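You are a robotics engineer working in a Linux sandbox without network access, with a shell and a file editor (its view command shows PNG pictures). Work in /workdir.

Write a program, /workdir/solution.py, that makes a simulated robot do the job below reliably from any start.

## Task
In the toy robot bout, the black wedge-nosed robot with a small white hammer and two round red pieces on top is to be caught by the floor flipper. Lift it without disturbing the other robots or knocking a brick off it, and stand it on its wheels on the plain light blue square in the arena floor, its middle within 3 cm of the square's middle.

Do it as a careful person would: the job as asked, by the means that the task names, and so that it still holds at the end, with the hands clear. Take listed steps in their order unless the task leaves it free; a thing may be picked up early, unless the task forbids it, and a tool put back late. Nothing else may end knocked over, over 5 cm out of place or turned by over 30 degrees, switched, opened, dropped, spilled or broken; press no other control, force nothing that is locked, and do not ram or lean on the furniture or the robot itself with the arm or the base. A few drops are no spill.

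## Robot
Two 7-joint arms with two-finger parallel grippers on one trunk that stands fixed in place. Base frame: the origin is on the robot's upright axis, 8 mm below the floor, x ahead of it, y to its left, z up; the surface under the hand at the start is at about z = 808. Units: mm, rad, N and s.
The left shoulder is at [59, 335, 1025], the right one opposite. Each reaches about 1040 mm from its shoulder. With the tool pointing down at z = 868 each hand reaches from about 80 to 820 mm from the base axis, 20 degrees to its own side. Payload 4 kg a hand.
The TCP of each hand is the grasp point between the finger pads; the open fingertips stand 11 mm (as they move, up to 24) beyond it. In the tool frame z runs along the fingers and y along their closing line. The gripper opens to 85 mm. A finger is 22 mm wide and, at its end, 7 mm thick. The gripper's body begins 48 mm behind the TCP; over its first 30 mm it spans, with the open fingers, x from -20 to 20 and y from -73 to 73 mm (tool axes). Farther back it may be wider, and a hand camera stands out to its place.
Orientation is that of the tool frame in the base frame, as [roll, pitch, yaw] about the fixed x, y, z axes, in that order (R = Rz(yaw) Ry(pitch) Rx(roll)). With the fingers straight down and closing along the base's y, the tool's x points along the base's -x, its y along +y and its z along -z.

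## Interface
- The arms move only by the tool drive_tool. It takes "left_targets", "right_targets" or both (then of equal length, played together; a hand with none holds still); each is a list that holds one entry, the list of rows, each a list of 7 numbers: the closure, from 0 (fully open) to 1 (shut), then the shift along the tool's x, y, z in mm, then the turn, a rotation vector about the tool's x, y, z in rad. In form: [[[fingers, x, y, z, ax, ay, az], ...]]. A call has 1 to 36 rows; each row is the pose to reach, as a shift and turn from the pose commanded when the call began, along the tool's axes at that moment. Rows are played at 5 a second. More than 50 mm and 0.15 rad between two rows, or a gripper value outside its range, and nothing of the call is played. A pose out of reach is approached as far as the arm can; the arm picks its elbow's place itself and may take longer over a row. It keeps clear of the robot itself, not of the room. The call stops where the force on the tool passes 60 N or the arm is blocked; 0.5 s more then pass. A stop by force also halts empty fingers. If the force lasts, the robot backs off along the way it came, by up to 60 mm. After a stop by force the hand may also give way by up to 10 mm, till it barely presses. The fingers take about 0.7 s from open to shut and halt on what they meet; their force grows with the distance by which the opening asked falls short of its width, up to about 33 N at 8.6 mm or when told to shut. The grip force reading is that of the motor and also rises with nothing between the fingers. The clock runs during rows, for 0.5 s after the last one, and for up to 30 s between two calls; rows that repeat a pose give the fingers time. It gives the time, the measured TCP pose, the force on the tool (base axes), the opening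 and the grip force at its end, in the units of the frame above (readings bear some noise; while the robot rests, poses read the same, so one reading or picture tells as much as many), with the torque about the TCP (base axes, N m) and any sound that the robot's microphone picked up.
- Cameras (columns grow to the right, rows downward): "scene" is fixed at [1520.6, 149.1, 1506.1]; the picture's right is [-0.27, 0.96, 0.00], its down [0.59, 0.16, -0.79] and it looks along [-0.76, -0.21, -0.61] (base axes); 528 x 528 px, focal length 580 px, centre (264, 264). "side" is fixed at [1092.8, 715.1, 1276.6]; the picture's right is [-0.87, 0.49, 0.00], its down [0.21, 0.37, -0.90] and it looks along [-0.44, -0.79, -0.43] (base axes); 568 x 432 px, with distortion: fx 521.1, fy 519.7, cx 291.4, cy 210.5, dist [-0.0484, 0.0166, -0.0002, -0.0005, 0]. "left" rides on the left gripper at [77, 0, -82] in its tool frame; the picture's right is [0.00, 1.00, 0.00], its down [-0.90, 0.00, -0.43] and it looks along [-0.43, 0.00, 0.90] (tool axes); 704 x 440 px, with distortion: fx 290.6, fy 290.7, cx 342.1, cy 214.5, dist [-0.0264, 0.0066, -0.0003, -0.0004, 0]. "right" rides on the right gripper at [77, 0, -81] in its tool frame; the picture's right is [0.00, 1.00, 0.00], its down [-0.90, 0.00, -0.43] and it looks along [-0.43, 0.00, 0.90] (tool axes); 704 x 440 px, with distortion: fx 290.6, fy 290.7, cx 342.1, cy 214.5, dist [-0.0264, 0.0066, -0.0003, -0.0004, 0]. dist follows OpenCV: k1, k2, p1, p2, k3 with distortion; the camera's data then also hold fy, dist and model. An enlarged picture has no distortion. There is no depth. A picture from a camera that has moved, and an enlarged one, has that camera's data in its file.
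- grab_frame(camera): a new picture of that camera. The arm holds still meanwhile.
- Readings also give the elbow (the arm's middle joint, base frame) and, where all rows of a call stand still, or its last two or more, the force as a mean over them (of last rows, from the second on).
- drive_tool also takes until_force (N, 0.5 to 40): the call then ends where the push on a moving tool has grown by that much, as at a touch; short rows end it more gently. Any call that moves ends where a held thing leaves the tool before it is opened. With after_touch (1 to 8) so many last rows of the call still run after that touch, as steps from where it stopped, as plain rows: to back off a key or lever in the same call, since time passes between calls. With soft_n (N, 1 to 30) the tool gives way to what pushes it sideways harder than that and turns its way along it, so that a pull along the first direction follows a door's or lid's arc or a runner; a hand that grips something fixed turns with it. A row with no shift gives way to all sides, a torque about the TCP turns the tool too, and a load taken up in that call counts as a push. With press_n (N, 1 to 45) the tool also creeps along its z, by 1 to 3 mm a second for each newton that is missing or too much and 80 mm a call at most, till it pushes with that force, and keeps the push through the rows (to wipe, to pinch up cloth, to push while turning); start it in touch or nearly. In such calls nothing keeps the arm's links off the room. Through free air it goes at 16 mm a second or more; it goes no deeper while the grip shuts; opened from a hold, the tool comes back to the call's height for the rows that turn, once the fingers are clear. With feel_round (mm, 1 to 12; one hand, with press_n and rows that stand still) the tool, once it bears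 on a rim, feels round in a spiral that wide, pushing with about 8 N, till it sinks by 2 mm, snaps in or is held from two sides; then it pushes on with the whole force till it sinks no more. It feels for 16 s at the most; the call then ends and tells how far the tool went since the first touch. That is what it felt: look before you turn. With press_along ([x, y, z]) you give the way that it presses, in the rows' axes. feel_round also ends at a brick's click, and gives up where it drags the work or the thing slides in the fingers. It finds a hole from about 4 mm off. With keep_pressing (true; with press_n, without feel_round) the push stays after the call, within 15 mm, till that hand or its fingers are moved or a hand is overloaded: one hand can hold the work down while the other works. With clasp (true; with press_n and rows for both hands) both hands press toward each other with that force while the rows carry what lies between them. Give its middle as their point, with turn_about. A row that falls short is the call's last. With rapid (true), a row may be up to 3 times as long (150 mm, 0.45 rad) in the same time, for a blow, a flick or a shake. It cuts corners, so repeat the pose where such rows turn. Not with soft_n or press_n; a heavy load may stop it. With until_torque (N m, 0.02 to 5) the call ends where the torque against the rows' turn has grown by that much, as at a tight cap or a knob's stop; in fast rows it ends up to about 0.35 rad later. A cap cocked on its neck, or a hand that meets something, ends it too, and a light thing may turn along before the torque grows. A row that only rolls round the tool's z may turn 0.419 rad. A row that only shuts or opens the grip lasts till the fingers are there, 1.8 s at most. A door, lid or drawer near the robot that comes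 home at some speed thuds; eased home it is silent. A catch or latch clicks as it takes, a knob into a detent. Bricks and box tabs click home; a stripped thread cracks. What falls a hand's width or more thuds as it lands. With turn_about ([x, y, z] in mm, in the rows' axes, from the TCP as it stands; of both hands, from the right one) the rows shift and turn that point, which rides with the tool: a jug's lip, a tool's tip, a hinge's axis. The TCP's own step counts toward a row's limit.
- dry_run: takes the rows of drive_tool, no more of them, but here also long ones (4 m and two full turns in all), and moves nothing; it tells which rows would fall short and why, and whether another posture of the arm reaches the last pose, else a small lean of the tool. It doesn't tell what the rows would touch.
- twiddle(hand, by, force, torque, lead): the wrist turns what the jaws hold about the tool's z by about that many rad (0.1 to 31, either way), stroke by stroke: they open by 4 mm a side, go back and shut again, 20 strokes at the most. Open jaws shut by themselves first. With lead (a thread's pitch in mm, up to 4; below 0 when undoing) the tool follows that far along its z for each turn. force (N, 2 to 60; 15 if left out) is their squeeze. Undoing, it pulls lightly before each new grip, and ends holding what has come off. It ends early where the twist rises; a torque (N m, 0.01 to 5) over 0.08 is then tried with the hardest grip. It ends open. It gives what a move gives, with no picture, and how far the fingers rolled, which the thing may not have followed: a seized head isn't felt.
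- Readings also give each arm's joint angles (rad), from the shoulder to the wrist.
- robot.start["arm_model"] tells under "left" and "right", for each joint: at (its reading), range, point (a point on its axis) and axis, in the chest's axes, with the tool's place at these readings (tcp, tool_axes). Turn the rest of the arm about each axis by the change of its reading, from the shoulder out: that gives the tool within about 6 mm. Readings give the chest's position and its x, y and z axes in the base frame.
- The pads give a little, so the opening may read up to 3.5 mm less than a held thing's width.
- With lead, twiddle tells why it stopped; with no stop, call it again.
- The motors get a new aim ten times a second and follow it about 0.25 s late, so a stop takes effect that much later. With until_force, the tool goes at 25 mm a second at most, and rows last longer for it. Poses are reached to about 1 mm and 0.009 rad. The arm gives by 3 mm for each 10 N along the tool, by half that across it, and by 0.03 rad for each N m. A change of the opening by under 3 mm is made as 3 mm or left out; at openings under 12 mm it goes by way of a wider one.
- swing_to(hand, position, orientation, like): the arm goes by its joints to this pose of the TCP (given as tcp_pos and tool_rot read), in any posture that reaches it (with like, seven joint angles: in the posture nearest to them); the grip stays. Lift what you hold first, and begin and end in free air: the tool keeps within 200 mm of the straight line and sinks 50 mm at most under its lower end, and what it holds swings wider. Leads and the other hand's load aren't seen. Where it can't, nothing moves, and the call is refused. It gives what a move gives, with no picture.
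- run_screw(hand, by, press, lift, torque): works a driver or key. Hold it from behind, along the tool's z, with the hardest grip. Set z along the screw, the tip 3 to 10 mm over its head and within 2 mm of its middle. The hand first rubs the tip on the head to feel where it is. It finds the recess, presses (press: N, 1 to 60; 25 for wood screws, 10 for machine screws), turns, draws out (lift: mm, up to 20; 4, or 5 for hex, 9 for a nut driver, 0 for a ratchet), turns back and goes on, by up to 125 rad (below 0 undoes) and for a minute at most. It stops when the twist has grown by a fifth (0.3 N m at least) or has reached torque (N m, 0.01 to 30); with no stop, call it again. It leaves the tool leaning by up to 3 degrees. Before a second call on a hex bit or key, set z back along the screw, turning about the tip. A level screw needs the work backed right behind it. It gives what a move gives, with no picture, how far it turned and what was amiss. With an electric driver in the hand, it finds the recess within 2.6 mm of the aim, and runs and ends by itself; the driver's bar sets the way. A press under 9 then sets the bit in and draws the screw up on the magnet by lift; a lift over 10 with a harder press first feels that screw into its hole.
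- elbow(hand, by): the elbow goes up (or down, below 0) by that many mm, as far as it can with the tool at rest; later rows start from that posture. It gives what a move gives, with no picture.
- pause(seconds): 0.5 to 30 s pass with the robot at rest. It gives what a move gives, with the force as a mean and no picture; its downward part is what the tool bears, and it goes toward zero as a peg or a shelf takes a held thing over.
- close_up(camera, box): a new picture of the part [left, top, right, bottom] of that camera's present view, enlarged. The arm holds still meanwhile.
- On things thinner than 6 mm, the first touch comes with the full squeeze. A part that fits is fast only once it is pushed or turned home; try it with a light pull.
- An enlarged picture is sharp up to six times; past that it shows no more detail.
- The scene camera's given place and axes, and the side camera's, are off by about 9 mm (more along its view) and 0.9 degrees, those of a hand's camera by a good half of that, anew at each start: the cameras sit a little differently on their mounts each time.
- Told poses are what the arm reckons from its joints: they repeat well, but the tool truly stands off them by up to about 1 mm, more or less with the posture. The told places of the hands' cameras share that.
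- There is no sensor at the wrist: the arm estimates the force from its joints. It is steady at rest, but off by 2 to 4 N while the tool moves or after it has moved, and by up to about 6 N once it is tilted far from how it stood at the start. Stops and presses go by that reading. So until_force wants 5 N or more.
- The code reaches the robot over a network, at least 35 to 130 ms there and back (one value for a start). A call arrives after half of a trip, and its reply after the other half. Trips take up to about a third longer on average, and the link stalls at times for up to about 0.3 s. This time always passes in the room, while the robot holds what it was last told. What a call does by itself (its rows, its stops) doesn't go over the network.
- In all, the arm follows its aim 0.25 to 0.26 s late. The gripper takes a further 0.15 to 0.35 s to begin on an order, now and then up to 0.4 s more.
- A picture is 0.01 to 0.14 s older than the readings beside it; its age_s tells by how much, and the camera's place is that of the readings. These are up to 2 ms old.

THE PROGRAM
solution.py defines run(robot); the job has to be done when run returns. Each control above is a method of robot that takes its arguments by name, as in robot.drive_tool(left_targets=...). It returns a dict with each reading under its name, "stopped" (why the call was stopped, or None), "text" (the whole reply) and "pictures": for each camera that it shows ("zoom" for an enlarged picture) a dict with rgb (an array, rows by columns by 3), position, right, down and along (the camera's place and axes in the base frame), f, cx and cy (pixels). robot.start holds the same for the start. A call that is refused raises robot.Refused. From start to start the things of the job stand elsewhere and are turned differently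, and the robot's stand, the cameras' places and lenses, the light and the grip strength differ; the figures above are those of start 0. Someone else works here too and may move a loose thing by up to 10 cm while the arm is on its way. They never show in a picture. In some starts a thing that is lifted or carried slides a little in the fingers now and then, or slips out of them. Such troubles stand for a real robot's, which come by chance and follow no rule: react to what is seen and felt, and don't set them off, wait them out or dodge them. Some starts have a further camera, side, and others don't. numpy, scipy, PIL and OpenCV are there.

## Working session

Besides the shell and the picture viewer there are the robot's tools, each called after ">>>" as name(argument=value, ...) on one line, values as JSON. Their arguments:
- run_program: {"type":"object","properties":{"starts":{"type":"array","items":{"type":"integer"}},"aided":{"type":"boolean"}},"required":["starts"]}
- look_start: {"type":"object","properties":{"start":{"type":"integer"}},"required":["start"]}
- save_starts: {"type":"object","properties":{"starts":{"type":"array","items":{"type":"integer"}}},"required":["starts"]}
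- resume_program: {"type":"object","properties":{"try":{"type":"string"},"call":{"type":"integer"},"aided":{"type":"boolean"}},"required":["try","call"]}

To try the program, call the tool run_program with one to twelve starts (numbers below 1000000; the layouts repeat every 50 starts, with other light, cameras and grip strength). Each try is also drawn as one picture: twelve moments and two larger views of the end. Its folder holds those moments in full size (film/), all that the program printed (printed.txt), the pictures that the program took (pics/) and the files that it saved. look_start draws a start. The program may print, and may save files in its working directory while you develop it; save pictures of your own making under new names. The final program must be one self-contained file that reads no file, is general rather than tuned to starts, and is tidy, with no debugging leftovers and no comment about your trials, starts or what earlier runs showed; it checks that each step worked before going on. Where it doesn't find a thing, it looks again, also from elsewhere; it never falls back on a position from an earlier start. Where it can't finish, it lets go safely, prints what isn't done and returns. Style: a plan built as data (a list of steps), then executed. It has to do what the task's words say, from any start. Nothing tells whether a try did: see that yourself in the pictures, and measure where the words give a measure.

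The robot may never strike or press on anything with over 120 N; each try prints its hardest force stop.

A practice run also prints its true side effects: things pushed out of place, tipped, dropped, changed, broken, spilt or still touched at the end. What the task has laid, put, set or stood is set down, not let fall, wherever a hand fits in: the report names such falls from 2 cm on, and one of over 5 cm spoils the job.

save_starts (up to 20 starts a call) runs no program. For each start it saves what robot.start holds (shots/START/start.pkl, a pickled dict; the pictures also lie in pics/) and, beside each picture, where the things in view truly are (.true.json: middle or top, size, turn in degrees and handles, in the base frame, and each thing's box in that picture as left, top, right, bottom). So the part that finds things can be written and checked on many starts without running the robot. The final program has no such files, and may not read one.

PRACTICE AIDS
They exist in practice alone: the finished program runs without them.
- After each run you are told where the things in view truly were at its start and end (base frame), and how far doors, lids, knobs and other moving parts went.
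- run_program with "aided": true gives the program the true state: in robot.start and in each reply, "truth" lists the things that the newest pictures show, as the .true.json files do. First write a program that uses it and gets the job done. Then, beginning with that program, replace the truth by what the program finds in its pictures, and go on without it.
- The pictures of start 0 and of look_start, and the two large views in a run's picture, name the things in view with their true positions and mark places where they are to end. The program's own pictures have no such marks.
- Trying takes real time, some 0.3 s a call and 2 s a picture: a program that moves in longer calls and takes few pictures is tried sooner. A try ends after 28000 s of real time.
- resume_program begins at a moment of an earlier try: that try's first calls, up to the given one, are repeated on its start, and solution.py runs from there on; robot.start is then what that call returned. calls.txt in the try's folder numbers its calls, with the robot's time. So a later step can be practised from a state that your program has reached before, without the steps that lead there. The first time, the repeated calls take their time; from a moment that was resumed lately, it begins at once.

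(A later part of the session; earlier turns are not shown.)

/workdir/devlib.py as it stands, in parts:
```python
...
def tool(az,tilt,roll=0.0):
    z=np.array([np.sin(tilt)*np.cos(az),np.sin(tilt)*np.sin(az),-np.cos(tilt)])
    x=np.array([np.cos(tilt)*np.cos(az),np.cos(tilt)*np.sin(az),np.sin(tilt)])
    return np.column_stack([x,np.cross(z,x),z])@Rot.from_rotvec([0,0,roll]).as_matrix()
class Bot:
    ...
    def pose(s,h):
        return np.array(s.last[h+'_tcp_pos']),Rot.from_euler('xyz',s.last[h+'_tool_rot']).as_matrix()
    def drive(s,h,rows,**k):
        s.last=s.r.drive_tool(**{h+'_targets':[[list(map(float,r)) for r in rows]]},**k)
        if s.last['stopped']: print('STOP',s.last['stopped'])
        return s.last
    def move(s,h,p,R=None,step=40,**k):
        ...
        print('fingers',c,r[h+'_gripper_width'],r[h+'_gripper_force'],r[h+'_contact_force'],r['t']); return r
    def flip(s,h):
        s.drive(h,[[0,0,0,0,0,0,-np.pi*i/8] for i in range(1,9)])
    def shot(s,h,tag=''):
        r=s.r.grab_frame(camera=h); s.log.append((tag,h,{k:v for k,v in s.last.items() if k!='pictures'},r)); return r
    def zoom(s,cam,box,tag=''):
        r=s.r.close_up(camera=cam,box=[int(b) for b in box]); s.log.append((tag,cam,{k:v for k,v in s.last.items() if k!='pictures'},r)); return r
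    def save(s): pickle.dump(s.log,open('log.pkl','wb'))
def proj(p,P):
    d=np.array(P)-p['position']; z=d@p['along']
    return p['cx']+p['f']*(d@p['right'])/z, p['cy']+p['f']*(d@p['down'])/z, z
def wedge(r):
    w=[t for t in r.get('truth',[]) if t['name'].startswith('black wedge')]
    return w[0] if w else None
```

View /workdir/pics/z.png

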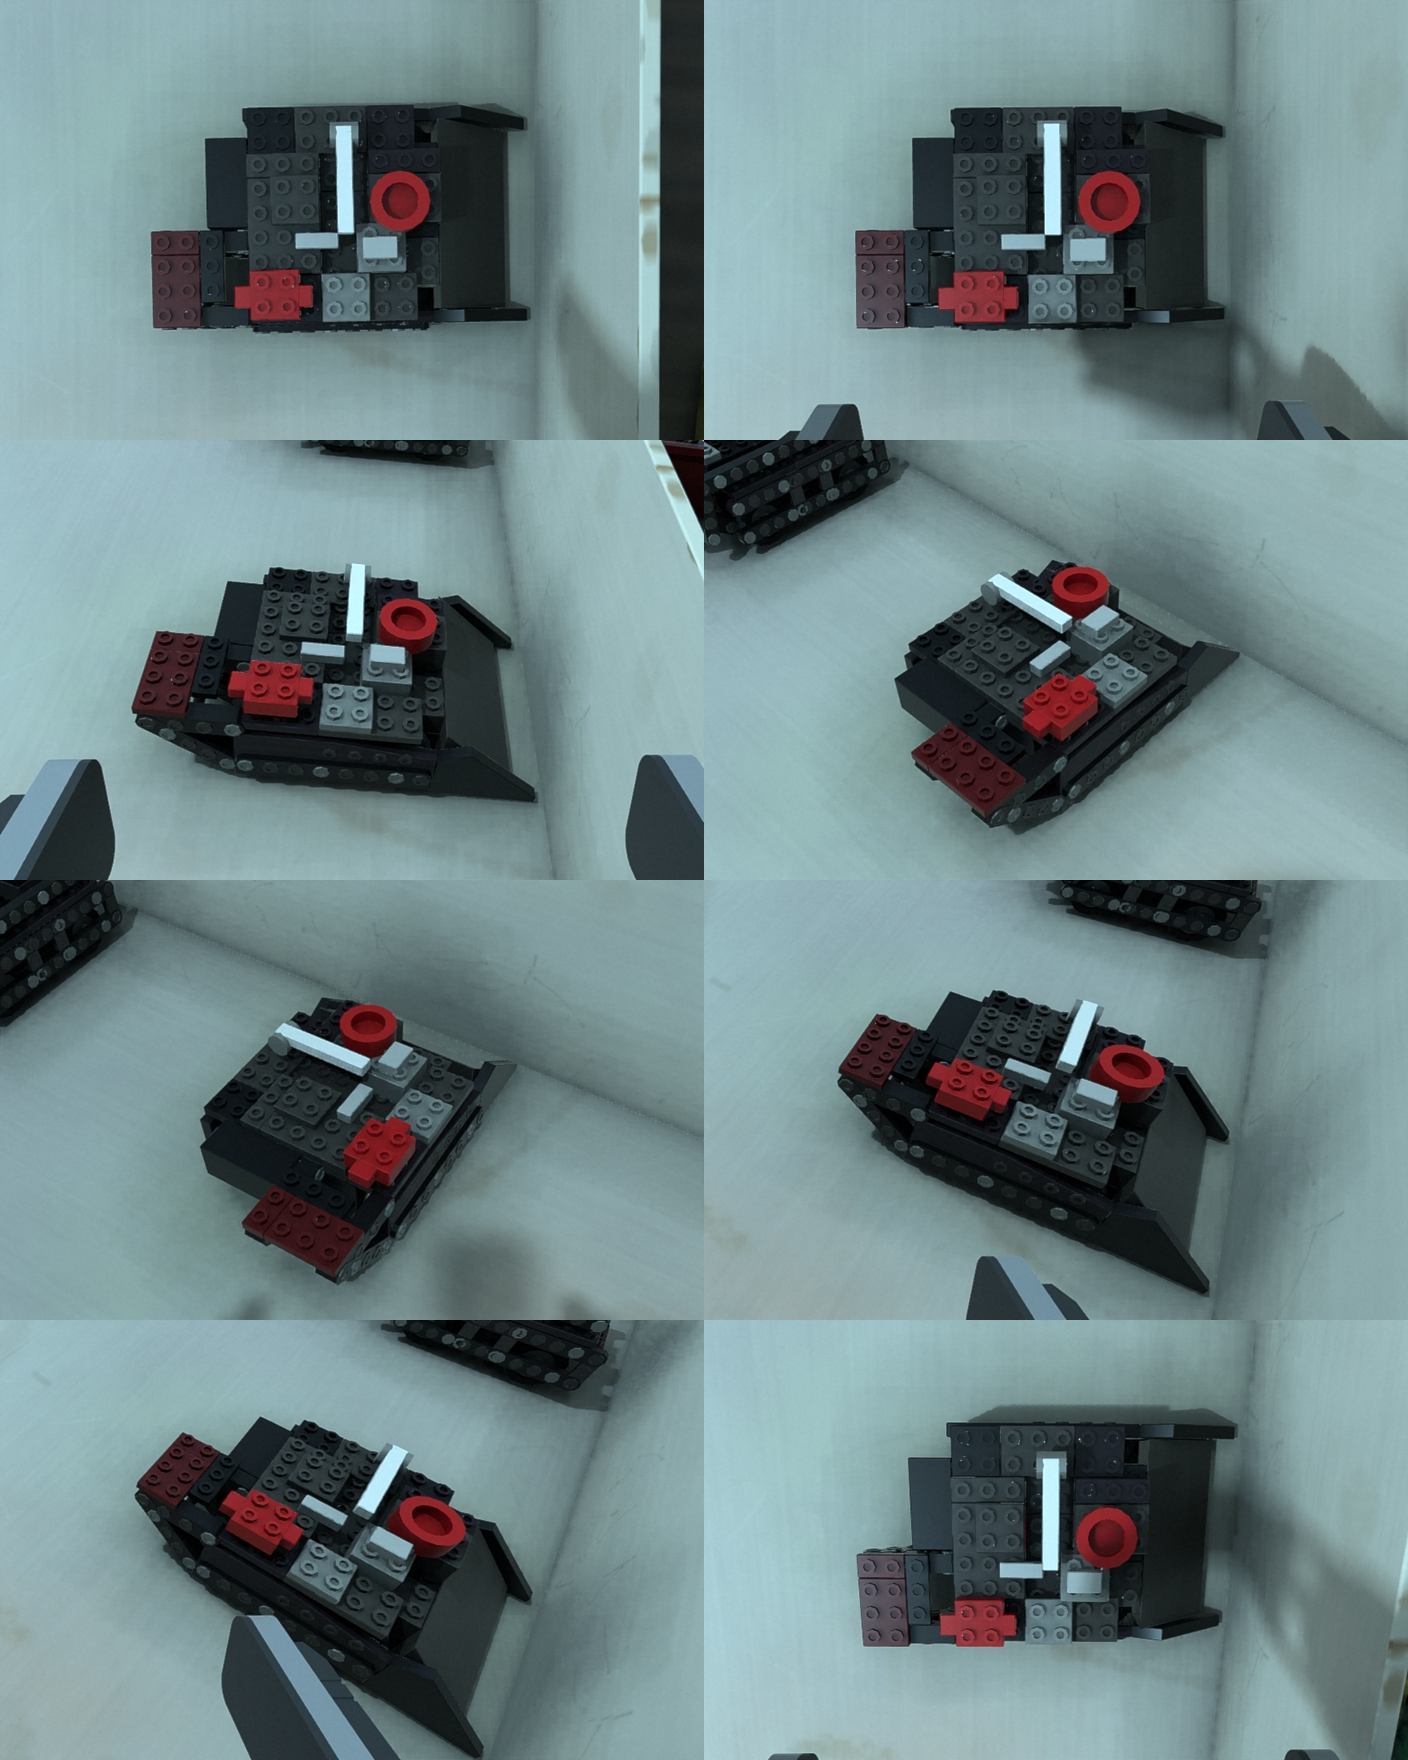

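View /workdir/runs/005_start16/film.png

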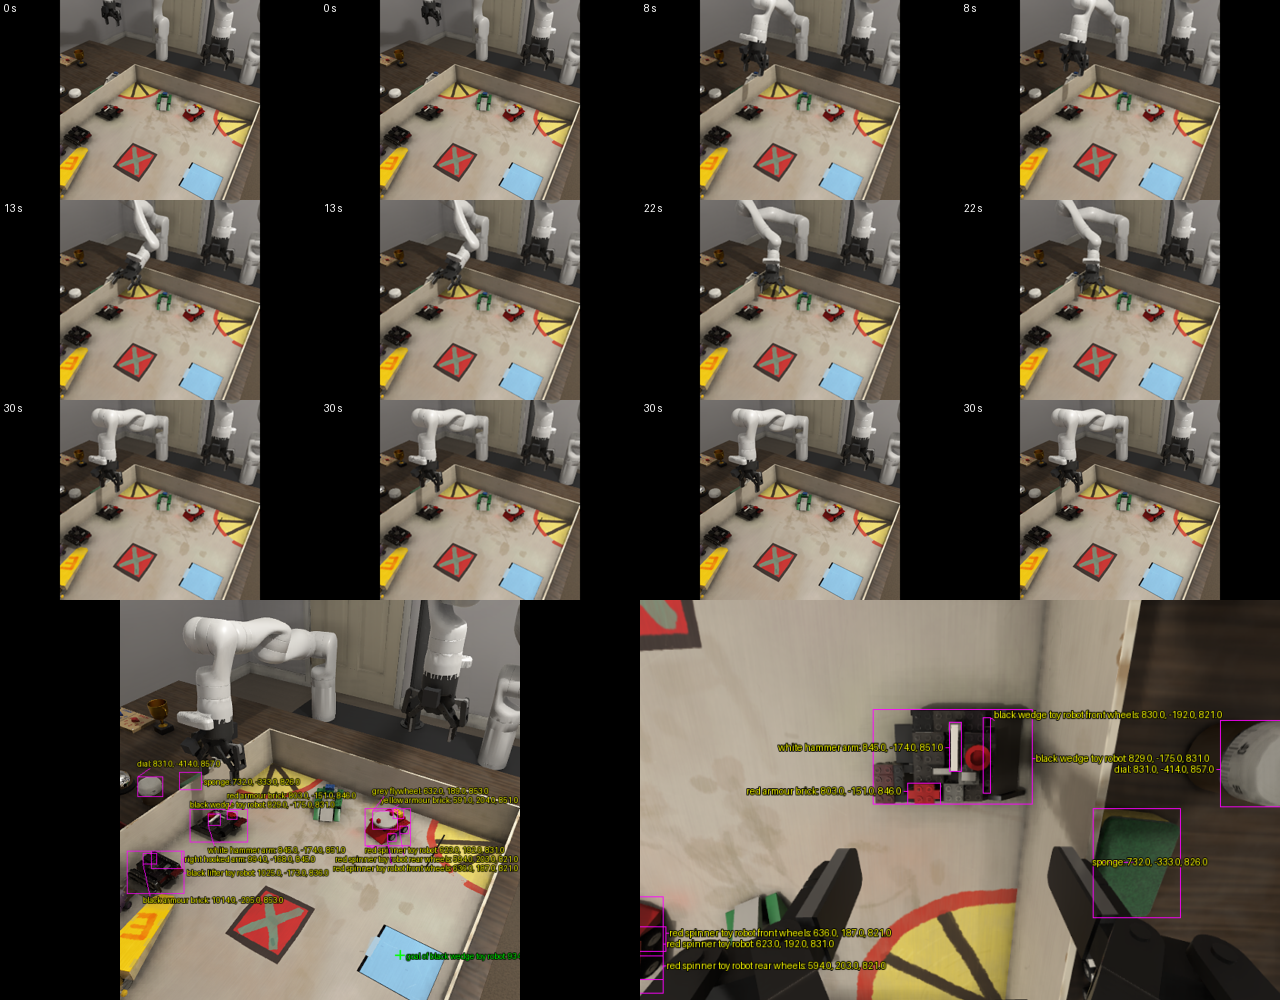

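```bash
cd /workdir; cat > ba.py <<'E'
import numpy as np, pickle, cv2, sys, itertools
from scipy.spatial.transform import Rotation as Rot
from scipy.optimize import least_squares
def K(p): return np.array([[p['f'],0,p['cx']],[0,p.get('fy',p['f']),p['cy']],[0,0,1.]])
def norm(p,uv):
    uv=np.asarray(uv,float).reshape(-1,1,2)+OFF
    return cv2.undistortPoints(uv,K(p),np.array(p.get('dist',np.zeros(5)),float)).reshape(-1,2)
OFF=0.5
def campose(p,x):
    R=np.column_stack([p['right'],p['down'],p['along']]); R=Rot.from_matrix(R).as_matrix()
    return p['position']+R@x[:3], R@Rot.from_rotvec(x[3:6]).as_matrix()
def rays(p,x,uv):
    c,R=campose(p,x); n=norm(p,uv); d=np.c_[n,np.ones(len(n))]@R.T
    return c,d/np.linalg.norm(d,axis=1)[:,None]
def project(p,x,P):
    c,R=campose(p,x); q=(np.asarray(P,float).reshape(-1,3)-c)@R
    n=q[:,:2]/q[:,2:]; k=np.array(p.get('dist',np.zeros(5)),float); r2=(n**2).sum(1)
    a,b=n.T; s=1+k[0]*r2+k[1]*r2**2
    return np.c_[p['f']*(a*s+2*k[2]*a*b+k[3]*(r2+2*a*a))+p['cx'],p.get('fy',p['f'])*(b*s+k[2]*(r2+2*b*b)+2*k[3]*a*b)+p['cy']]-OFF
def calib(pics,verbose=True):
    sift=cv2.SIFT_create(contrastThreshold=0.02)
    F=[]
    for p in pics:
        g=cv2.cvtColor(p['rgb'],cv2.COLOR_RGB2GRAY); g=(255*(g/255.)**0.6).astype(np.uint8)
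        k,d=sift.detectAndCompute(g,None); F.append((np.array([q.pt for q in k])-0.25,d))
    M=[]
    def epi(i,j,a,b,x):
        c1,d1=rays(pics[i],x,a); c2,d2=rays(pics[j],x,b); n=np.cross(d1,d2); s=np.linalg.norm(n,axis=1)
        t=np.einsum('ij,ij->i',np.cross(c2-c1,d2),n)/s**2
        return n@(c2-c1)/s, c1+d1*t[:,None]
    for i,j in itertools.combinations(range(len(pics)),2):
        if np.linalg.norm(pics[i]['position']-pics[j]['position'])<20: continue
        m=[a for a,b in cv2.BFMatcher().knnMatch(F[i][1],F[j][1],k=2) if a.distance<0.75*b.distance]
        if len(m)<3: continue
        a=F[i][0][[q.queryIdx for q in m]]; b=F[j][0][[q.trainIdx for q in m]]
        e,P=epi(i,j,a,b,np.zeros(6)); ok=(abs(e)<12)&(P[:,2]>770)&(P[:,2]<900)&(np.linalg.norm(a-b,axis=1)>3)
        if ok.sum()>3: M.append((i,j,a[ok][:40],b[ok][:40]))
    x=np.zeros(6)
    for sc in (3,1,0.4):
        f=lambda x: np.concatenate([epi(*m,x)[0] for m in M]+[x[:3]/30,x[3:]/0.05])
        r=least_squares(f,x,loss='cauchy',f_scale=sc,x_scale=[1,1,1,.003,.003,.003]); x=r.x
    if verbose: print(len(M),len(r.fun),np.round(x[:3],2),np.round(np.degrees(x[3:]),2),'med',np.median(abs(r.fun)))
    return x
def tri(obs,x):
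    A=np.zeros((3,3));b=np.zeros(3);L=[]
    for p,uv in obs:
        c,d=rays(p,x,[uv]); d=d[0]; Q=np.eye(3)-np.outer(d,d); A+=Q; b+=Q@c; L.append((Q,c))
    P=np.linalg.solve(A,b); return P,[round(float(np.linalg.norm(Q@(P-c))),2) for Q,c in L]
if __name__=='__main__':
    log=pickle.load(open('runs/005_start16/log.pkl','rb'))
    pics=[list(l[3]['pictures'].values())[0] for l in log]
    x=calib(pics); np.save('x16.npy',x)
    T={}
    for l in log:
        for t in l[3]['truth']: T[t['name']]=t
    for t in T.values(): print(t)
    for l,p in zip(log,pics):
        R=Rot.from_euler('xyz',l[2]['right_tool_rot']).as_matrix()
        print(np.round(R.T@(p['position']-l[2]['right_tcp_pos']),2),np.round(R.T@p['along'],4),np.round(R.T@p['right'],4),p['f'],p['cx'],p['cy'],p['age_s'])
E
python3 ba.py
python3 - <<'E'
import json,glob,numpy as np
for s in range(30):
    T={t['name']:t for t in json.load(open(f'/workdir/shots/{s}/pics/000_scene.true.json'))['things']}
    g=T['blue floor flipper square']; a=np.radians(g['yaw']+90); R=np.array([[np.cos(a),np.sin(a)],[-np.sin(a),np.cos(a)]])
    print(s,[ (n[:5],np.round(R@(np.array(T[n]['centre'][:2])-g['top'][:2])).tolist(),T[n]['yaw']-g['yaw']) for n in ('black wedge toy robot','red spinner toy robot','green flipper toy robot') if n in T])
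E
```

```text
95 1772 [-0.71 -0.84 -2.02] [-0.38  0.26  0.66] med 0.435754728625106
{'name': 'black wedge toy robot', 'centre': [829.0, -175.0, 831.0], 'size': [130.0, 76.0, 42.0], 'yaw': -90.0, 'tilt': 0, 'foot_top_z': [810.0, 852.0]}
{'name': 'blue floor flipper square', 'top': [934.0, 367.0, 809.0], 'size': [122.0, 113.0], 'yaw': -91.0}
{'name': 'red armour brick', 'centre': [803.0, -151.0, 846.0], 'size': [25.0, 16.0, 8.0], 'yaw': -90.0, 'tilt': 0, 'foot_top_z': [842.0, 850.0]}
{'name': 'white hammer arm', 'centre': [845.0, -174.0, 851.0], 'handles': [[826.0, -174.0, 853.0]], 'moves': 'turns', 'axis': [-0.01, 1.0, 0.0], 'pivot': [854.0, -174.0, 849.0], 'now': -0.0, 'shut_open': [0.0, 110.0]}
{'name': 'yellow armour brick', 'centre': [591.0, 204.0, 851.0], 'size': [16.0, 24.0, 11.0], 'yaw': -21.0, 'tilt': 0, 'foot_top_z': [846.0, 856.0]}
{'name': 'black wedge toy robot front wheels', 'centre': [830.0, -192.0, 821.0], 'moves': 'turns', 'axis': [1.0, 0.01, 0.0], 'pivot': [830.0, -192.0, 821.0], 'now': -0.0, 'shut_open': [0.0, 360.0]}
{'name': 'black wedge toy robot rear wheels', 'centre': [830.0, -154.0, 821.0], 'moves': 'turns', 'axis': [1.0, 0.01, 0.0], 'pivot': [830.0, -154.0, 821.0], 'now': -0.0, 'shut_open': [0.0, 360.0]}
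{'name': 'grey flywheel', 'centre': [632.0, 189.0, 853.0], 'handles': [[652.0, 181.0, 862.0]], 'moves': 'turns', 'axis': [0.0, 0.0, 1.0], 'pivot': [632.0, 189.0, 852.0], 'now': 0.0, 'shut_open': [0.0, 360.0]}
{'name': 'red spinner toy robot rear wheels', 'centre': [594.0, 203.0, 821.0], 'moves': 'turns', 'axis': [0.35, 0.94, 0.0], 'pivot': [594.0, 203.0, 821.0], 'now': 0.0, 'shut_open': [0.0, 360.0]}
{'name': 'red spinner toy robot', 'centre': [623.0, 192.0, 831.0], 'size': [90.0, 72.0, 38.0], 'yaw': -21.0, 'tilt': 0, 'foot_top_z': [811.0, 850.0]}
{'name': 'sponge', 'centre': [732.0, -333.0, 826.0], 'corners': [[780.0, -307.0, 812.0], [691.0, -298.0, 812.0], [685.0, -358.0, 812.0], [774.0, -367.0, 826.0]], 'top_z': 841.0}
{'name': 'red spinner toy robot front wheels', 'centre': [636.0, 187.0, 821.0], 'moves': 'turns', 'axis': [0.35, 0.94, 0.0], 'pivot': [636.0, 187.0, 821.0], 'now': 0.0, 'shut_open': [0.0, 360.0]}
{'name': 'thin black rod', 'centre': [630.0, 321.0, 811.0], 'size': [4.0, 130.0, 4.0], 'yaw': -91.0, 'tilt': 11, 'foot_top_z': [809.0, 814.0]}
{'name': 'right hooked arm', 'centre': [994.0, -168.0, 845.0], 'handles': [[994.0, -156.0, 848.0]], 'moves': 'turns', 'axis': [0.0, 0.0, 1.0], 'pivot': [995.0, -217.0, 848.0], 'now': 0.0, 'shut_open': [0.0, 90.0]}
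{'name': 'grey scoop of the white robot', 'centre': [610.0, -356.0, 834.0], 'handles': [[626.0, -354.0, 833.0]], 'moves': 'turns', 'axis': [0.16, -0.99, 0.0], 'pivot': [574.0, -362.0, 840.0], 'now': -0.0, 'shut_open': [0.0, 70.0]}
{'name': 'dial', 'centre': [831.0, -414.0, 857.0], 'moves': 'turns', 'axis': [0.0, 0.0, -1.0], 'pivot': [831.0, -414.0, 849.0], 'now': 0.0, 'shut_open': [0.0, 355.0]}
{'name': 'black armour brick', 'centre': [1014.0, -205.0, 853.0], 'size': [24.0, 16.0, 8.0], 'yaw': -89.0, 'tilt': 0, 'foot_top_z': [849.0, 856.0]}
{'name': 'grey scoop of the green robot', 'centre': [637.0, 30.0, 834.0], 'handles': [[653.0, 37.0, 833.0]], 'moves': 'turns', 'axis': [0.41, -0.91, 0.0], 'pivot': [604.0, 16.0, 840.0], 'now': -0.0, 'shut_open': [0.0, 70.0]}
{'name': 'blue armour brick', 'centre': [584.0, 6.0, 851.0], 'size': [16.0, 24.0, 11.0], 'yaw': 24.0, 'tilt': 0, 'foot_top_z': [846.0, 856.0]}
{'name': 'green flipper toy robot', 'centre': [622.0, 23.0, 828.0], 'size': [102.0, 72.0, 34.0], 'yaw': 24.0, 'tilt': 0, 'foot_top_z': [811.0, 845.0]}
{'name': 'green flipper toy robot front wheels', 'centre': [628.0, 26.0, 821.0], 'moves': 'turns', 'axis': [-0.41, 0.91, 0.0], 'pivot': [628.0, 26.0, 821.0], 'now': -0.0, 'shut_open': [0.0, 360.0]}
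{'name': 'green flipper toy robot rear wheels', 'centre': [588.0, 8.0, 821.0], 'moves': 'turns', 'axis': [-0.41, 0.91, 0.0], 'pivot': [588.0, 8.0, 821.0], 'now': -0.0, 'shut_open': [0.0, 360.0]}
{'name': 'black lifter toy robot', 'centre': [1025.0, -173.0, 836.0], 'size': [111.0, 72.0, 45.0], 'yaw': -89.0, 'tilt': 0, 'foot_top_z': [813.0, 858.0]}
[ 78.52  -0.74 -80.58] [-0.4302 -0.0014  0.9028] [4.0e-04 1.0e+00 1.8e-03] 290.6 342.1 214.5 0.019
[ 78.56  -0.54 -80.67] [-0.43   -0.0019  0.9029] [1.0e-04 1.0e+00 2.2e-03] 860.3 354.9 344.5 0.023
[ 77.78  -0.96 -80.42] [-4.304e-01 -9.000e-04  9.027e-01] [5.0e-04 1.0e+00 1.3e-03] 290.6 342.1 214.5 0.05
[ 77.78  -0.96 -80.42] [-0.4305 -0.001   0.9026] [5.0e-04 1.0e+00 1.4e-03] 546.1 348.8 293.3 0.034
[ 76.04  -0.81 -80.21] [-0.4275 -0.0036  0.904 ] [-0.0132  0.9999 -0.0023] 290.6 342.1 214.5 0.034
[ 76.42  -0.56 -80.57] [-0.4226 -0.004   0.9063] [-0.0183  0.9998 -0.0041] 724.1 359.5 172.7 0.041
[ 78.18  -1.14 -80.26] [-4.310e-01 -7.000e-04  9.023e-01] [2.e-04 1.e+00 9.e-04] 290.6 342.1 214.5 0.035
[ 78.    -1.2  -80.41] [-0.4308 -0.0011  0.9024] [2.0e-04 1.0e+00 1.4e-03] 747.8 342.8 323.4 0.029
[ 77.03  -1.5  -80.25] [-0.4304 -0.001   0.9027] [9.0e-04 1.0e+00 1.5e-03] 290.6 342.1 214.5 0.039
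[ 77.03  -1.5  -80.25] [-0.4295 -0.0015  0.9031] [7.e-04 1.e+00 2.e-03] 731.6 353.2 307.2 0.043
[ 78.62   0.16 -81.03] [-0.417  -0.0179  0.9087] [-0.004   0.9998  0.0179] 290.6 342.1 214.5 0.03
[ 77.8    0.72 -80.84] [-0.4121 -0.0253  0.9107] [-0.0076  0.9997  0.0243] 590.7 45.0 260.1 0.027
[ 77.65  -0.93 -80.67] [-0.4247 -0.0101  0.9053] [-6.00e-04  1.00e+00  1.08e-02] 290.6 342.1 214.5 0.043
[ 77.73  -0.32 -81.14] [-0.4216 -0.0204  0.9067] [-0.0054  0.9998  0.02  ] 560.7 15.5 185.7 0.017
[ 78.06  -1.18 -80.34] [-4.308e-01 -1.000e-04  9.025e-01] [-1.0000e-04  1.0001e+00  0.0000e+00] 290.6 342.1 214.5 0.046
[ 78.06  -1.08 -80.34] [-4.307e-01 -1.000e-04  9.025e-01] [-2.0000e-04  1.0001e+00 -1.0000e-04] 627.6 338.6 306.2 0.05
0 [('black', [-71.0, -496.0], 1.0), ('red s', [-309.0, -179.0], 70.0)]
1 [('black', [-21.0, -500.0], 1.0), ('red s', [-310.0, -176.0], 70.0)]
2 [('black', [-86.0, -539.0], 1.0), ('red s', [-307.0, -180.0], 70.0), ('green', [-307.0, -349.0], 115.0)]
3 [('black', [9.0, -455.0], 1.0), ('red s', [-308.0, -179.0], 70.0), ('green', [-308.0, -347.0], 115.0)]
4 [('black', [-82.0, -482.0], 1.0), ('red s', [-309.0, -177.0], 70.0), ('green', [-310.0, -345.0], 115.0)]
5 [('black', [-4.0, -468.0], 1.0), ('red s', [-307.0, -181.0], 70.0), ('green', [-305.0, -350.0], 115.0)]
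6 [('black', [-32.0, -517.0], 1.0), ('red s', [-307.0, -181.0], 70.0), ('green', [-305.0, -350.0], 115.0)]
7 [('black', [-83.0, -513.0], 1.0), ('red s', [-307.0, -181.0], 70.0), ('green', [-306.0, -349.0], 115.0)]
8 [('black', [-19.0, -523.0], 1.0), ('red s', [-308.0, -179.0], 70.0), ('green', [-307.0, -348.0], 115.0)]
9 [('black', [-11.0, -531.0], 1.0), ('red s', [-309.0, -178.0], 70.0), ('green', [-308.0, -347.0], 115.0)]
10 [('black', [-70.0, -525.0], 1.0), ('red s', [-308.0, -180.0], 70.0)]
11 [('black', [-37.0, -470.0], 1.0), ('red s', [-308.0, -179.0], 70.0), ('green', [-307.0, -349.0], 115.0)]
12 [('black', [1.0, -524.0], 1.0), ('red s', [-307.0, -181.0], 70.0)]
13 [('black', [-76.0, -490.0], 1.0), ('red s', [-308.0, -179.0], 70.0), ('green', [-308.0, -348.0], 115.0)]
14 [('black', [6.0, -539.0], 1.0), ('red s', [-308.0, -180.0], 70.0)]
15 [('black', [-62.0, -532.0], 1.0), ('green', [-308.0, -347.0], 115.0)]
16 [('black', [-96.0, -544.0], 1.0), ('red s', [-308.0, -180.0], 70.0), ('green', [-306.0, -349.0], 115.0)]
17 [('black', [-13.0, -529.0], 1.0), ('red s', [-308.0, -180.0], 70.0), ('green', [-307.0, -348.0], 115.0)]
18 [('black', [-23.0, -499.0], 1.0), ('red s', [-308.0, -181.0], 70.0), ('green', [-305.0, -350.0], 115.0)]
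19 [('black', [-76.0, -505.0], 1.0), ('red s', [-308.0, -180.0], 70.0)]
20 [('black', [-30.0, -515.0], 1.0), ('red s', [-307.0, -181.0], 70.0), ('green', [-305.0, -349.0], 115.0)]
21 [('black', [-37.0, -478.0], 1.0), ('red s', [-310.0, -177.0], 70.0), ('green', [-310.0, -346.0], 115.0)]
22 [('black', [-91.0, -493.0], 1.0), ('red s', [-309.0, -178.0], 70.0), ('green', [-310.0, -346.0], 115.0)]
23 [('black', [-6.0, -532.0], 1.0), ('red s', [-310.0, -178.0], 70.0), ('green', [-311.0, -345.0], 115.0)]
24 [('black', [1.0, -511.0], 1.0), ('red s', [-308.0, -179.0], 70.0), ('green', [-307.0, -348.0], 115.0)]
25 [('black', [-11.0, -531.0], 1.0), ('red s', [-310.0, -177.0], 70.0), ('green', [-311.0, -345.0], 115.0)]
26 [('black', [-44.0, -499.0], 1.0), ('red s', [-309.0, -177.0], 70.0)]
27 [('black', [-50.0, -484.0], 1.0), ('red s', [-309.0, -178.0], 70.0), ('green', [-309.0, -347.0], 115.0)]
28 [('black', [-67.0, -503.0], 1.0), ('red s', [-307.0, -180.0], 70.0), ('green', [-305.0, -349.0], 115.0)]
29 [('black', [-43.0, -540.0], 1.0), ('red s', [-309.0, -177.0], 70.0), ('green', [-310.0, -346.0], 115.0)]
```

```bash
cd /workdir; python3 - <<'E'
s=open('devlib.py').read()
s=s.replace('''    def flip(s,h):
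        s.drive(h,[[0,0,0,0,0,0,-np.pi*i/8] for i in range(1,9)])
''','''    def flip(s,h):
        m=s.r.start['arm_model'][h]
        sg=-np.sign(np.dot(m['axis'][6],m['tool_axes'][2]))*np.sign(s.last[h+'_joint angles'][6])
        s.drive(h,[[0,0,0,0,0,0,sg*np.pi*i/10] for i in range(1,11)])
    def settle(s,h):
        for k in range(8):
            p0,R0=s.pose(h); s.last=s.r.pause(seconds=0.5); p1,R1=s.pose(h)
            dp=np.linalg.norm(p1-p0); da=Rot.from_matrix(R1@R0.T).magnitude()
            print('   settle',round(dp,2),round(da,4))
            if dp<0.2 and da<0.0016: break
''')
open('devlib.py','w').write(s)
E
cat devlib.py > solution.py; cat >> solution.py <<'E'
def run(robot):
    b=Bot(robot); w=wedge(robot.start); c=np.array(w['centre'])
    g=np.array([t for t in robot.start['truth'] if t['name'].startswith('blue floor')][0]['top'])
    D=np.radians
    V={'right':[((790,-40,1000),0,25,0),((700,-40,990),0,55,0),((770,-220,980),55,55,0),((850,-220,980),60,40,-30),((880,-60,990),15,35,0),((740,-120,1000),20,20,50),((740,-120,1000),20,20,-40),((760,-40,960),0,10,0)],
       'left':[((830,420,1020),0,25,0),((800,300,1020),30,35,0),((780,480,1020),-20,35,0),((700,250,1050),0,20,40),((800,150,980),-65,55,0),((860,130,970),-50,45,30),((740,80,980),-40,50,0),((780,-20,980),-20,20,0)]}
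    for h in ('right','left'):
        p,R=b.pose(h); b.move(h,[450,330 if h=='left' else -330,1100])
    for h in ('right','left'):
        b.flip(h)
        for i,(p,az,tilt,roll) in enumerate(V[h]):
            b.move(h,p,tool(D(az),D(tilt),D(roll))); b.settle(h)
            r=b.shot(h); pic=r['pictures'][h]
            u,v,z=proj(pic,c); hh=62*290/z
            if 0<u<704 and 0<v<440: b.zoom(h,[max(0,u-hh*1.6),max(0,v-hh),min(704,u+hh*1.6),min(440,v+hh)],'toy')
            if i in (0,4):
                b.zoom(h,[180,200,500,400],'fingers')
                b.zoom(h,[170,220,290,295],'f1')
                b.zoom(h,[400,220,520,295],'f2')
        b.move(h,[450,330 if h=='left' else -330,1100],tool(0,0.3))
    b.save()
E
```

```text
(no output)
```

>>> run_program(starts=[4], aided=true)

```text
start 4: the program ran to its end; ended at 100 s after 96 calls; force stops 0; side effects: none; picture: runs/006_start4/film.png
truly, at the start (base frame, mm): black wedge toy robot middle [862.0, -39.0, 820.0], turned -85.0 degrees; blue floor flipper square top [910.0, 448.0, 798.0], turned -86.0 degrees; blue armour brick middle [589.0, 62.0, 840.0], turned 29.0 degrees; blue armour brick middle [585.0, -311.0, 840.0], turned 14.0 degrees; green flipper toy robot rear wheels middle [592.0, 64.0, 810.0], turned to -0.0 degrees (shut 0.0, open 360.0); yellow armour brick middle [580.0, 260.0, 840.0], turned -16.0 degrees; white flipper toy robot rear wheels middle [589.0, -310.0, 810.0], turned to -0.0 degrees (shut 0.0, open 360.0); green flipper toy robot middle [625.0, 82.0, 817.0], turned 29.0 degrees; white flipper toy robot middle [625.0, -301.0, 817.0], turned 14.0 degrees; grey scoop of the white robot middle [641.0, -297.0, 823.0], turned to -0.0 degrees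 (shut 0.0, open 70.0); white flipper toy robot front wheels middle [631.0, -300.0, 810.0], turned to -0.0 degrees (shut 0.0, open 360.0); grey flywheel middle [623.0, 248.0, 842.0], turned to 0.0 degrees (shut 0.0, open 360.0); grey scoop of the green robot middle [640.0, 90.0, 823.0], turned to -0.0 degrees (shut 0.0, open 70.0); green flipper toy robot front wheels middle [631.0, 85.0, 810.0], turned to -0.0 degrees (shut 0.0, open 360.0); red spinner toy robot rear wheels middle [584.0, 259.0, 810.0], turned to 0.0 degrees (shut 0.0, open 360.0); red spinner toy robot middle [614.0, 250.0, 819.0], turned -16.0 degrees
truly, at the end (base frame, mm): black wedge toy robot middle [862.0, -39.0, 820.0], turned -85.0 degrees; blue floor flipper square top [910.0, 448.0, 798.0], turned -86.0 degrees; blue armour brick middle [585.0, -311.0, 840.0], turned 14.0 degrees; yellow armour brick middle [580.0, 260.0, 840.0], turned -16.0 degrees; grey flywheel middle [623.0, 248.0, 842.0], turned to 0.0 degrees (shut 0.0, open 360.0); white flipper toy robot rear wheels middle [589.0, -310.0, 810.0], turned to -0.0 degrees (shut 0.0, open 360.0); white flipper toy robot middle [625.0, -301.0, 817.0], turned 14.0 degrees; red spinner toy robot rear wheels middle [584.0, 259.0, 810.0], turned to 0.0 degrees (shut 0.0, open 360.0); red spinner toy robot middle [614.0, 250.0, 819.0], turned -16.0 degrees; grey scoop of the white robot middle [641.0, -297.0, 823.0], turned to -0.0 degrees (shut 0.0, open 70.0); white flipper toy robot front wheels middle [631.0, -300.0, 810.0], turned to -0.0 degrees (shut 0.0, open 360.0); thin black rod middle [611.0, 380.0, 800.0], turned -86.0 degrees; red spinner toy robot front wheels middle [626.0, 247.0, 810.0], turned to 0.0 degrees (shut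 0.0, open 360.0); blue armour brick middle [589.0, 62.0, 840.0], turned 29.0 degrees; grey scoop of the green robot middle [640.0, 90.0, 823.0], turned to -0.0 degrees (shut 0.0, open 70.0); green flipper toy robot middle [625.0, 82.0, 817.0], turned 29.0 degrees
truly, parts that move: green flipper toy robot rear wheels turns from 0 (shut) to 360 (open) degrees: -0 at the start, -0 to -0 on the way, -0 at the end; white flipper toy robot rear wheels turns from 0 (shut) to 360 (open) degrees: -0 at the start, -0 to -0 on the way, -0 at the end; grey scoop of the white robot turns from 0 (shut) to 70 (open) degrees: -0 at the start, -0 to -0 on the way, -0 at the end; white flipper toy robot front wheels turns from 0 (shut) to 360 (open) degrees: -0 at the start, -0 to -0 on the way, -0 at the end; grey flywheel turns from 0 (shut) to 360 (open) degrees: 0 at the start, 0 to 0 on the way, 0 at the end; grey scoop of the green robot turns from 0 (shut) to 70 (open) degrees: -0 at the start, -0 to -0 on the way, -0 at the end; green flipper toy robot front wheels turns from 0 (shut) to 360 (open) degrees: -0 at the start, -0 to -0 on the way, -0 at the end; red spinner toy robot rear wheels turns from 0 (shut) to 360 (open) degrees: 0 at the start, 0 to 0 on the way, 0 at the end
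ight [ 740 -120 1000] err [0.3 0.4 0.5] [ 0.003 -0.003  0.001] F [1.7, 1.7, -0.6] q [0.065, 0.838, -0.588, 0.897, 0.485, 1.159, 0.52] elb [369.8, -316.0, 1308.9] t 42.4
   settle 0.1 0.002
   settle 0.1 0.0
move right [760 -40 960] err [-3.9 -9.6  3.8] [-0.017 -0.026  0.116] F [-0.4, 2.2, 0.0] q [0.403, 1.215, -0.339, 0.063, 0.41, 1.684, -0.293] elb [423.9, -180.0, 1173.0] t 47.2
   settle 0.28 0.002
   settle 0.0 0.0
move right [ 450 -330 1100] err [-0.2 -0.4  0.5] [ 0.005  0.003 -0.002] F [-1.1, 0.9, -0.4] q [-0.258, -0.021, -0.241, 1.747, -0.017, 1.117, 0.019] elb [48.8, -332.8, 1445.0] t 53.4
move left [ 830  420 1020] err [-0.1 -0.4 -1.1] [-0.003  0.005 -0.002] F [-0.4, -1.1, -0.1] q [0.101, 0.988, 0.96, 0.625, -0.941, 1.344, 0.414] elb [412.9, 301.8, 1252.1] t 59.6
   settle 0.22 0.0
   settle 0.0 0.0
move left [ 800  300 1020] err [0.5 0.3 0.2] [ 0.002 -0.007  0.004] F [-1.9, -1.0, 0.3] q [0.667, 0.993, 1.302, 1.031, -0.805, 1.058, -0.246] elb [346.0, 117.9, 1248.9] t 64.0
   settle 0.0 0.0028
   settle 0.0 0.0
move left [ 780  480 1020] err [ 0.8 -0.5 -1.2] [-0.001  0.    -0.003] F [-1.5, -1.4, -0.1] q [-0.288, 0.744, 0.173, 1.031, -0.632, 0.984, 0.995] elb [332.1, 415.9, 1333.8] t 69.4
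   settle 0.52 0.0
   settle 0.2 0.0
move left [ 700  250 1050] err [-0.3  1.  -0.1] [-0.002  0.003  0.002] F [-0.4, -0.4, -0.7] q [0.304, 0.578, 0.305, 1.124, -0.157, 1.117, 0.667] elb [283.0, 266.0, 1376.2] t 74.6
   settle 0.22 0.0
   settle 0.0 0.0
move left [800 150 980] err [0.3 0.1 0.2] [ 0.003 -0.001 -0.003] F [-2.5, 0.8, 0.5] q [-0.197, 0.97, -0.29, 0.983, -0.803, 0.974, 1.602] elb [398.0, 402.9, 1264.1] t 79.4
   settle 0.36 0.002
   settle 0.1 0.0
move left [860 130 970] err [ 0.4 -0.7  0.9] [-0.001 -0.003 -0.   ] F [-2.6, 0.4, 1.2] q [0.003, 0.998, -0.136, 0.785, -0.581, 0.871, 1.621] elb [412.8, 334.1, 1253.1] t 83.8
   settle 0.24 0.0022
   settle 0.1 0.0
move left [740  80 980] err [-0.3  0.8 -0.1] [-0.003 -0.005 -0.001] F [-1.6, -2.2, -0.2] q [0.03, 0.663, -0.26, 1.548, -0.991, 0.286, 1.401] elb [316.9, 328.0, 1357.9] t 88.2
   settle 0.37 0.002
   settle 0.1 0.0
move left [780 -20 980] err [-1.6  0.7 -0.9] [-0.004 -0.001  0.001] F [-2.6, 0.1, 1.1] q [0.487, 1.208, 0.915, 0.038, -0.869, 1.562, -0.101] elb [412.9, 151.7, 1170.0] t 93.6
   settle 0.22 0.0
   settle 0.14 0.001
move left [ 450  330 1100] err [ 2.6 -0.5  3.4] [ 0.003  0.006 -0.006] F [-1.2, -1.3, -0.3] q [1.632, 0.234, 1.955, 1.763, -0.325, 1.196, 0.387] elb [68.0, 226.0, 1432.9] t 100.2
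```

```bash
cd /workdir; head -32 runs/006_start4/printed.txt; cat > c4.py <<'E'
import ba,pickle,numpy as np
from ba import *
from PIL import Image
log=pickle.load(open('runs/006_start4/log.pkl','rb'))
for h in ('right','left'):
    L=[l for l in log if l[1]==h and l[0] in ('','toy')]
    pics=[list(l[3]['pictures'].values())[0] for l in L]
    for off in (0.,0.5):
        ba.OFF=off; x=calib(pics)
    np.save(f'x4{h}.npy',x)
    for l,p in list(zip(L,pics))[::3]:
        R=Rot.from_euler('xyz',l[2][h+'_tool_rot']).as_matrix()
        print(np.round(R.T@(p['position']-l[2][h+'_tcp_pos']),2),np.round(R.T@p['along'],4),np.round(R.T@p['right'],4),p['f'],p['cx'],p['cy'],p['age_s'])
def mont(sel,name):
    M=Image.new('RGB',(1408,440*((len(sel)+1)//2)))
    for i,k in enumerate(sel): M.paste(Image.fromarray(list(log[k][3]['pictures'].values())[0]['rgb']),((i%2)*704,(i//2)*440))
    M.save(name); print(name,sel)
mont([i for i,l in enumerate(log) if l[0]=='' and l[1]=='right'],'pics/a.png')
mont([i for i,l in enumerate(log) if l[0]=='' and l[1]=='left'],'pics/b.png')
mont([i for i,l in enumerate(log) if l[0] in('fingers','f1','f2')][3:9],'pics/c.png')
E
python3 c4.py
```

```text
move right [ 450 -330 1100] err [-0.6 -0.2  0.2] [0. 0. 0.] F [0.3, 2.5, 1.1] q [-0.414, 0.22, -0.525, 1.466, 0.11, 1.485, 3.032] elb [138.9, -372.1, 1435.9] t 2.1
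move left [ 450  330 1100] err [0.1 1.  0. ] [0. 0. 0.] F [-1.2, -0.7, 0.3] q [-0.621, 0.271, -0.822, 1.459, 0.195, 1.497, 2.944] elb [143.8, 399.0, 1431.0] t 3.5
move right [ 790  -40 1000] err [-1.3  1.4 -2.6] [-0.001  0.005  0.008] F [0.2, 1.6, -1.5] q [0.674, 1.077, 1.091, 0.527, -0.84, 1.353, -0.192] elb [357.0, -104.1, 1219.1] t 10.2
   settle 0.46 0.002
   settle 0.2 0.0
move right [700 -40 990] err [-0.6  0.6  0.3] [ 0.    -0.    -0.005] F [1.1, 1.3, -0.5] q [1.325, 0.922, 1.237, 1.679, -1.269, 0.302, 0.407] elb [152.0, -4.1, 1275.1] t 15.0
   settle 0.41 0.0024
   settle 0.1 0.0
move right [ 770 -220  980] err [ 0.5 -1.   0.5] [ 0.001 -0.004 -0.003] F [0.5, 1.7, -0.4] q [-0.646, 1.066, -1.082, 1.283, 0.082, 0.592, 1.082] elb [346.9, -557.0, 1233.1] t 21.1
   settle 0.55 0.0
   settle 0.1 0.0
move right [ 850 -220  980] err [-0.3  0.6 -0.8] [-0.     0.     0.004] F [-1.0, 0.8, 1.0] q [-0.227, 1.22, -0.979, 0.391, 0.325, 1.288, 1.527] elb [441.1, -426.9, 1174.0] t 25.4
   settle 0.71 0.0018
   settle 0.2 0.0014
move right [880 -60 990] err [ 0.2  0.1 -0.9] [-0.001 -0.    -0.003] F [1.5, 0.4, -1.6] q [0.274, 1.108, -0.337, 0.4, 0.398, 1.049, -0.166] elb [423.1, -233.8, 1214.8] t 30.6
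   settle 0.51 0.0021
   settle 0.1 0.0
move right [ 740 -120 1000] err [-0.1  0.   0.1] [-0.     0.002 -0.001] F [0.2, 1.0, -0.8] q [0.166, 0.796, -0.309, 0.899, 0.243, 1.126, -0.939] elb [355.9, -286.1, 1321.1] t 35.5
   settle 0.33 0.002
   settle 0.2 0.002
   settle 0.1 0.0
move right [ 740 -120 1000] err [0.3 0.4 0.5] [ 0.003 -0.003  0.001] F [1.7, 1.7, -0.6] q [0.065, 0.838, -0.588, 0.897, 0.485, 1.159, 0.52] elb [369.8, -316.0, 1308.9] t 42.4
   settle 0.1 0.002
   settle 0.1 0.0
move right [760 -40 960] err [-3.9 -9.6  3.8] [-0.017 -0.026  0.116] F [-0.4, 2.2, 0.0] q [0.403, 1.215, -0.339, 0.063, 0.41, 1.684, -0.293] elb [423.9, -180.0, 1173.0] t 47.2
   settle 0.28 0.002
   settle 0.0 0.0
move right [ 450 -330 1100] err [-0.2 -0.4  0.5] [ 0.005  0.003 -0.002] F [-1.1, 0.9, -0.4] q [-0.258, -0.021, -0.241, 1.747, -0.017, 1.117, 0.019] elb [48.8, -332.8, 1445.0] t 53.4
move left [ 830  420 1020] err [-0.1 -0.4 -1.1] [-0.003  0.005 -0.002] F [-0.4, -1.1, -0.1] q [0.101, 0.988, 0.96, 0.625, -0.941, 1.344, 0.414] elb [412.9, 301.8, 1252.1] t 59.6
   settle 0.22 0.0
   settle 0.0 0.0
move left [ 800  300 1020] err [0.5 0.3 0.2] [ 0.002 -0.007  0.004] F [-1.9, -1.0, 0.3] q [0.667, 0.993, 1.302, 1.031, -0.805, 1.058, -0.246] elb [346.0, 117.9, 1248.9] t 64.0
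102 2224 [3.44 6.28 8.3 ] [-0.04 -0.1  -0.03] med 0.3909042336664382
104 2259 [3.52 6.47 8.37] [ 0.05 -0.17 -0.03] med 0.35144771822908044
[ 78.08  -1.44 -80.46] [-4.316e-01 -2.000e-04  9.020e-01] [-1.3e-03  1.0e+00 -4.0e-04] 290.6 342.1 214.5 0.044
[ 77.9   -1.21 -80.45] [-4.299e-01 -2.000e-04  9.029e-01] [-1.6e-03  1.0e+00 -5.0e-04] 1178.0 354.3 300.0 0.041
[ 77.76  -1.33 -80.33] [-4.298e-01 -9.000e-04  9.029e-01] [-5.e-04  1.e+00  8.e-04] 290.6 342.1 214.5 0.046
[ 77.94  -1.08 -80.3 ] [-4.305e-01 -8.000e-04  9.026e-01] [-5.e-04  1.e+00  5.e-04] 952.6 438.6 -47.5 0.037
[ 77.92  -1.2  -80.36] [-4.305e-01 -3.000e-04  9.025e-01] [-1.6e-03  1.0e+00 -4.0e-04] 290.6 342.1 214.5 0.041
[ 78.18  -1.29 -80.27] [-4.311e-01  1.000e-04  9.023e-01] [-1.8e-03  1.0e+00 -9.0e-04] 768.3 351.8 580.8 0.03
50 785 [-0.46  1.65  7.41] [-0.3   0.19 -0.29] med 0.5365290933921122
50 788 [-0.72  0.92  7.62] [-0.32  0.17 -0.31] med 0.5180657119917051
[ 76.7    0.69 -80.63] [-4.305e-01 -7.000e-04  9.026e-01] [-7.e-04  1.e+00  5.e-04] 290.6 342.1 214.5 0.053
[ 76.67   1.25 -80.35] [-4.309e-01 -2.000e-04  9.024e-01] [-8.e-04  1.e+00 -1.e-04] 290.6 342.1 214.5 0.036
[ 76.89   1.31 -80.15] [-0.4313  0.0013  0.9022] [-2.0e-04  1.0e+00 -1.6e-03] 1203.9 274.7 433.2 0.025
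[ 76.7    0.99 -80.41] [-4.305e-01  4.000e-04  9.026e-01] [-6.0000e-04  1.0001e+00 -6.0000e-04] 290.6 342.1 214.5 0.048
[ 76.7    1.39 -80.32] [-4.314e-01 -2.000e-04  9.021e-01] [-9.e-04  1.e+00 -1.e-04] 900.6 394.5 455.3 0.046
pics/a.png [0, 5, 7, 9, 11, 16, 18, 20]
pics/b.png [22, 26, 28, 29, 30, 35, 37, 39]
pics/c.png [13, 14, 15, 23, 24, 25]
```

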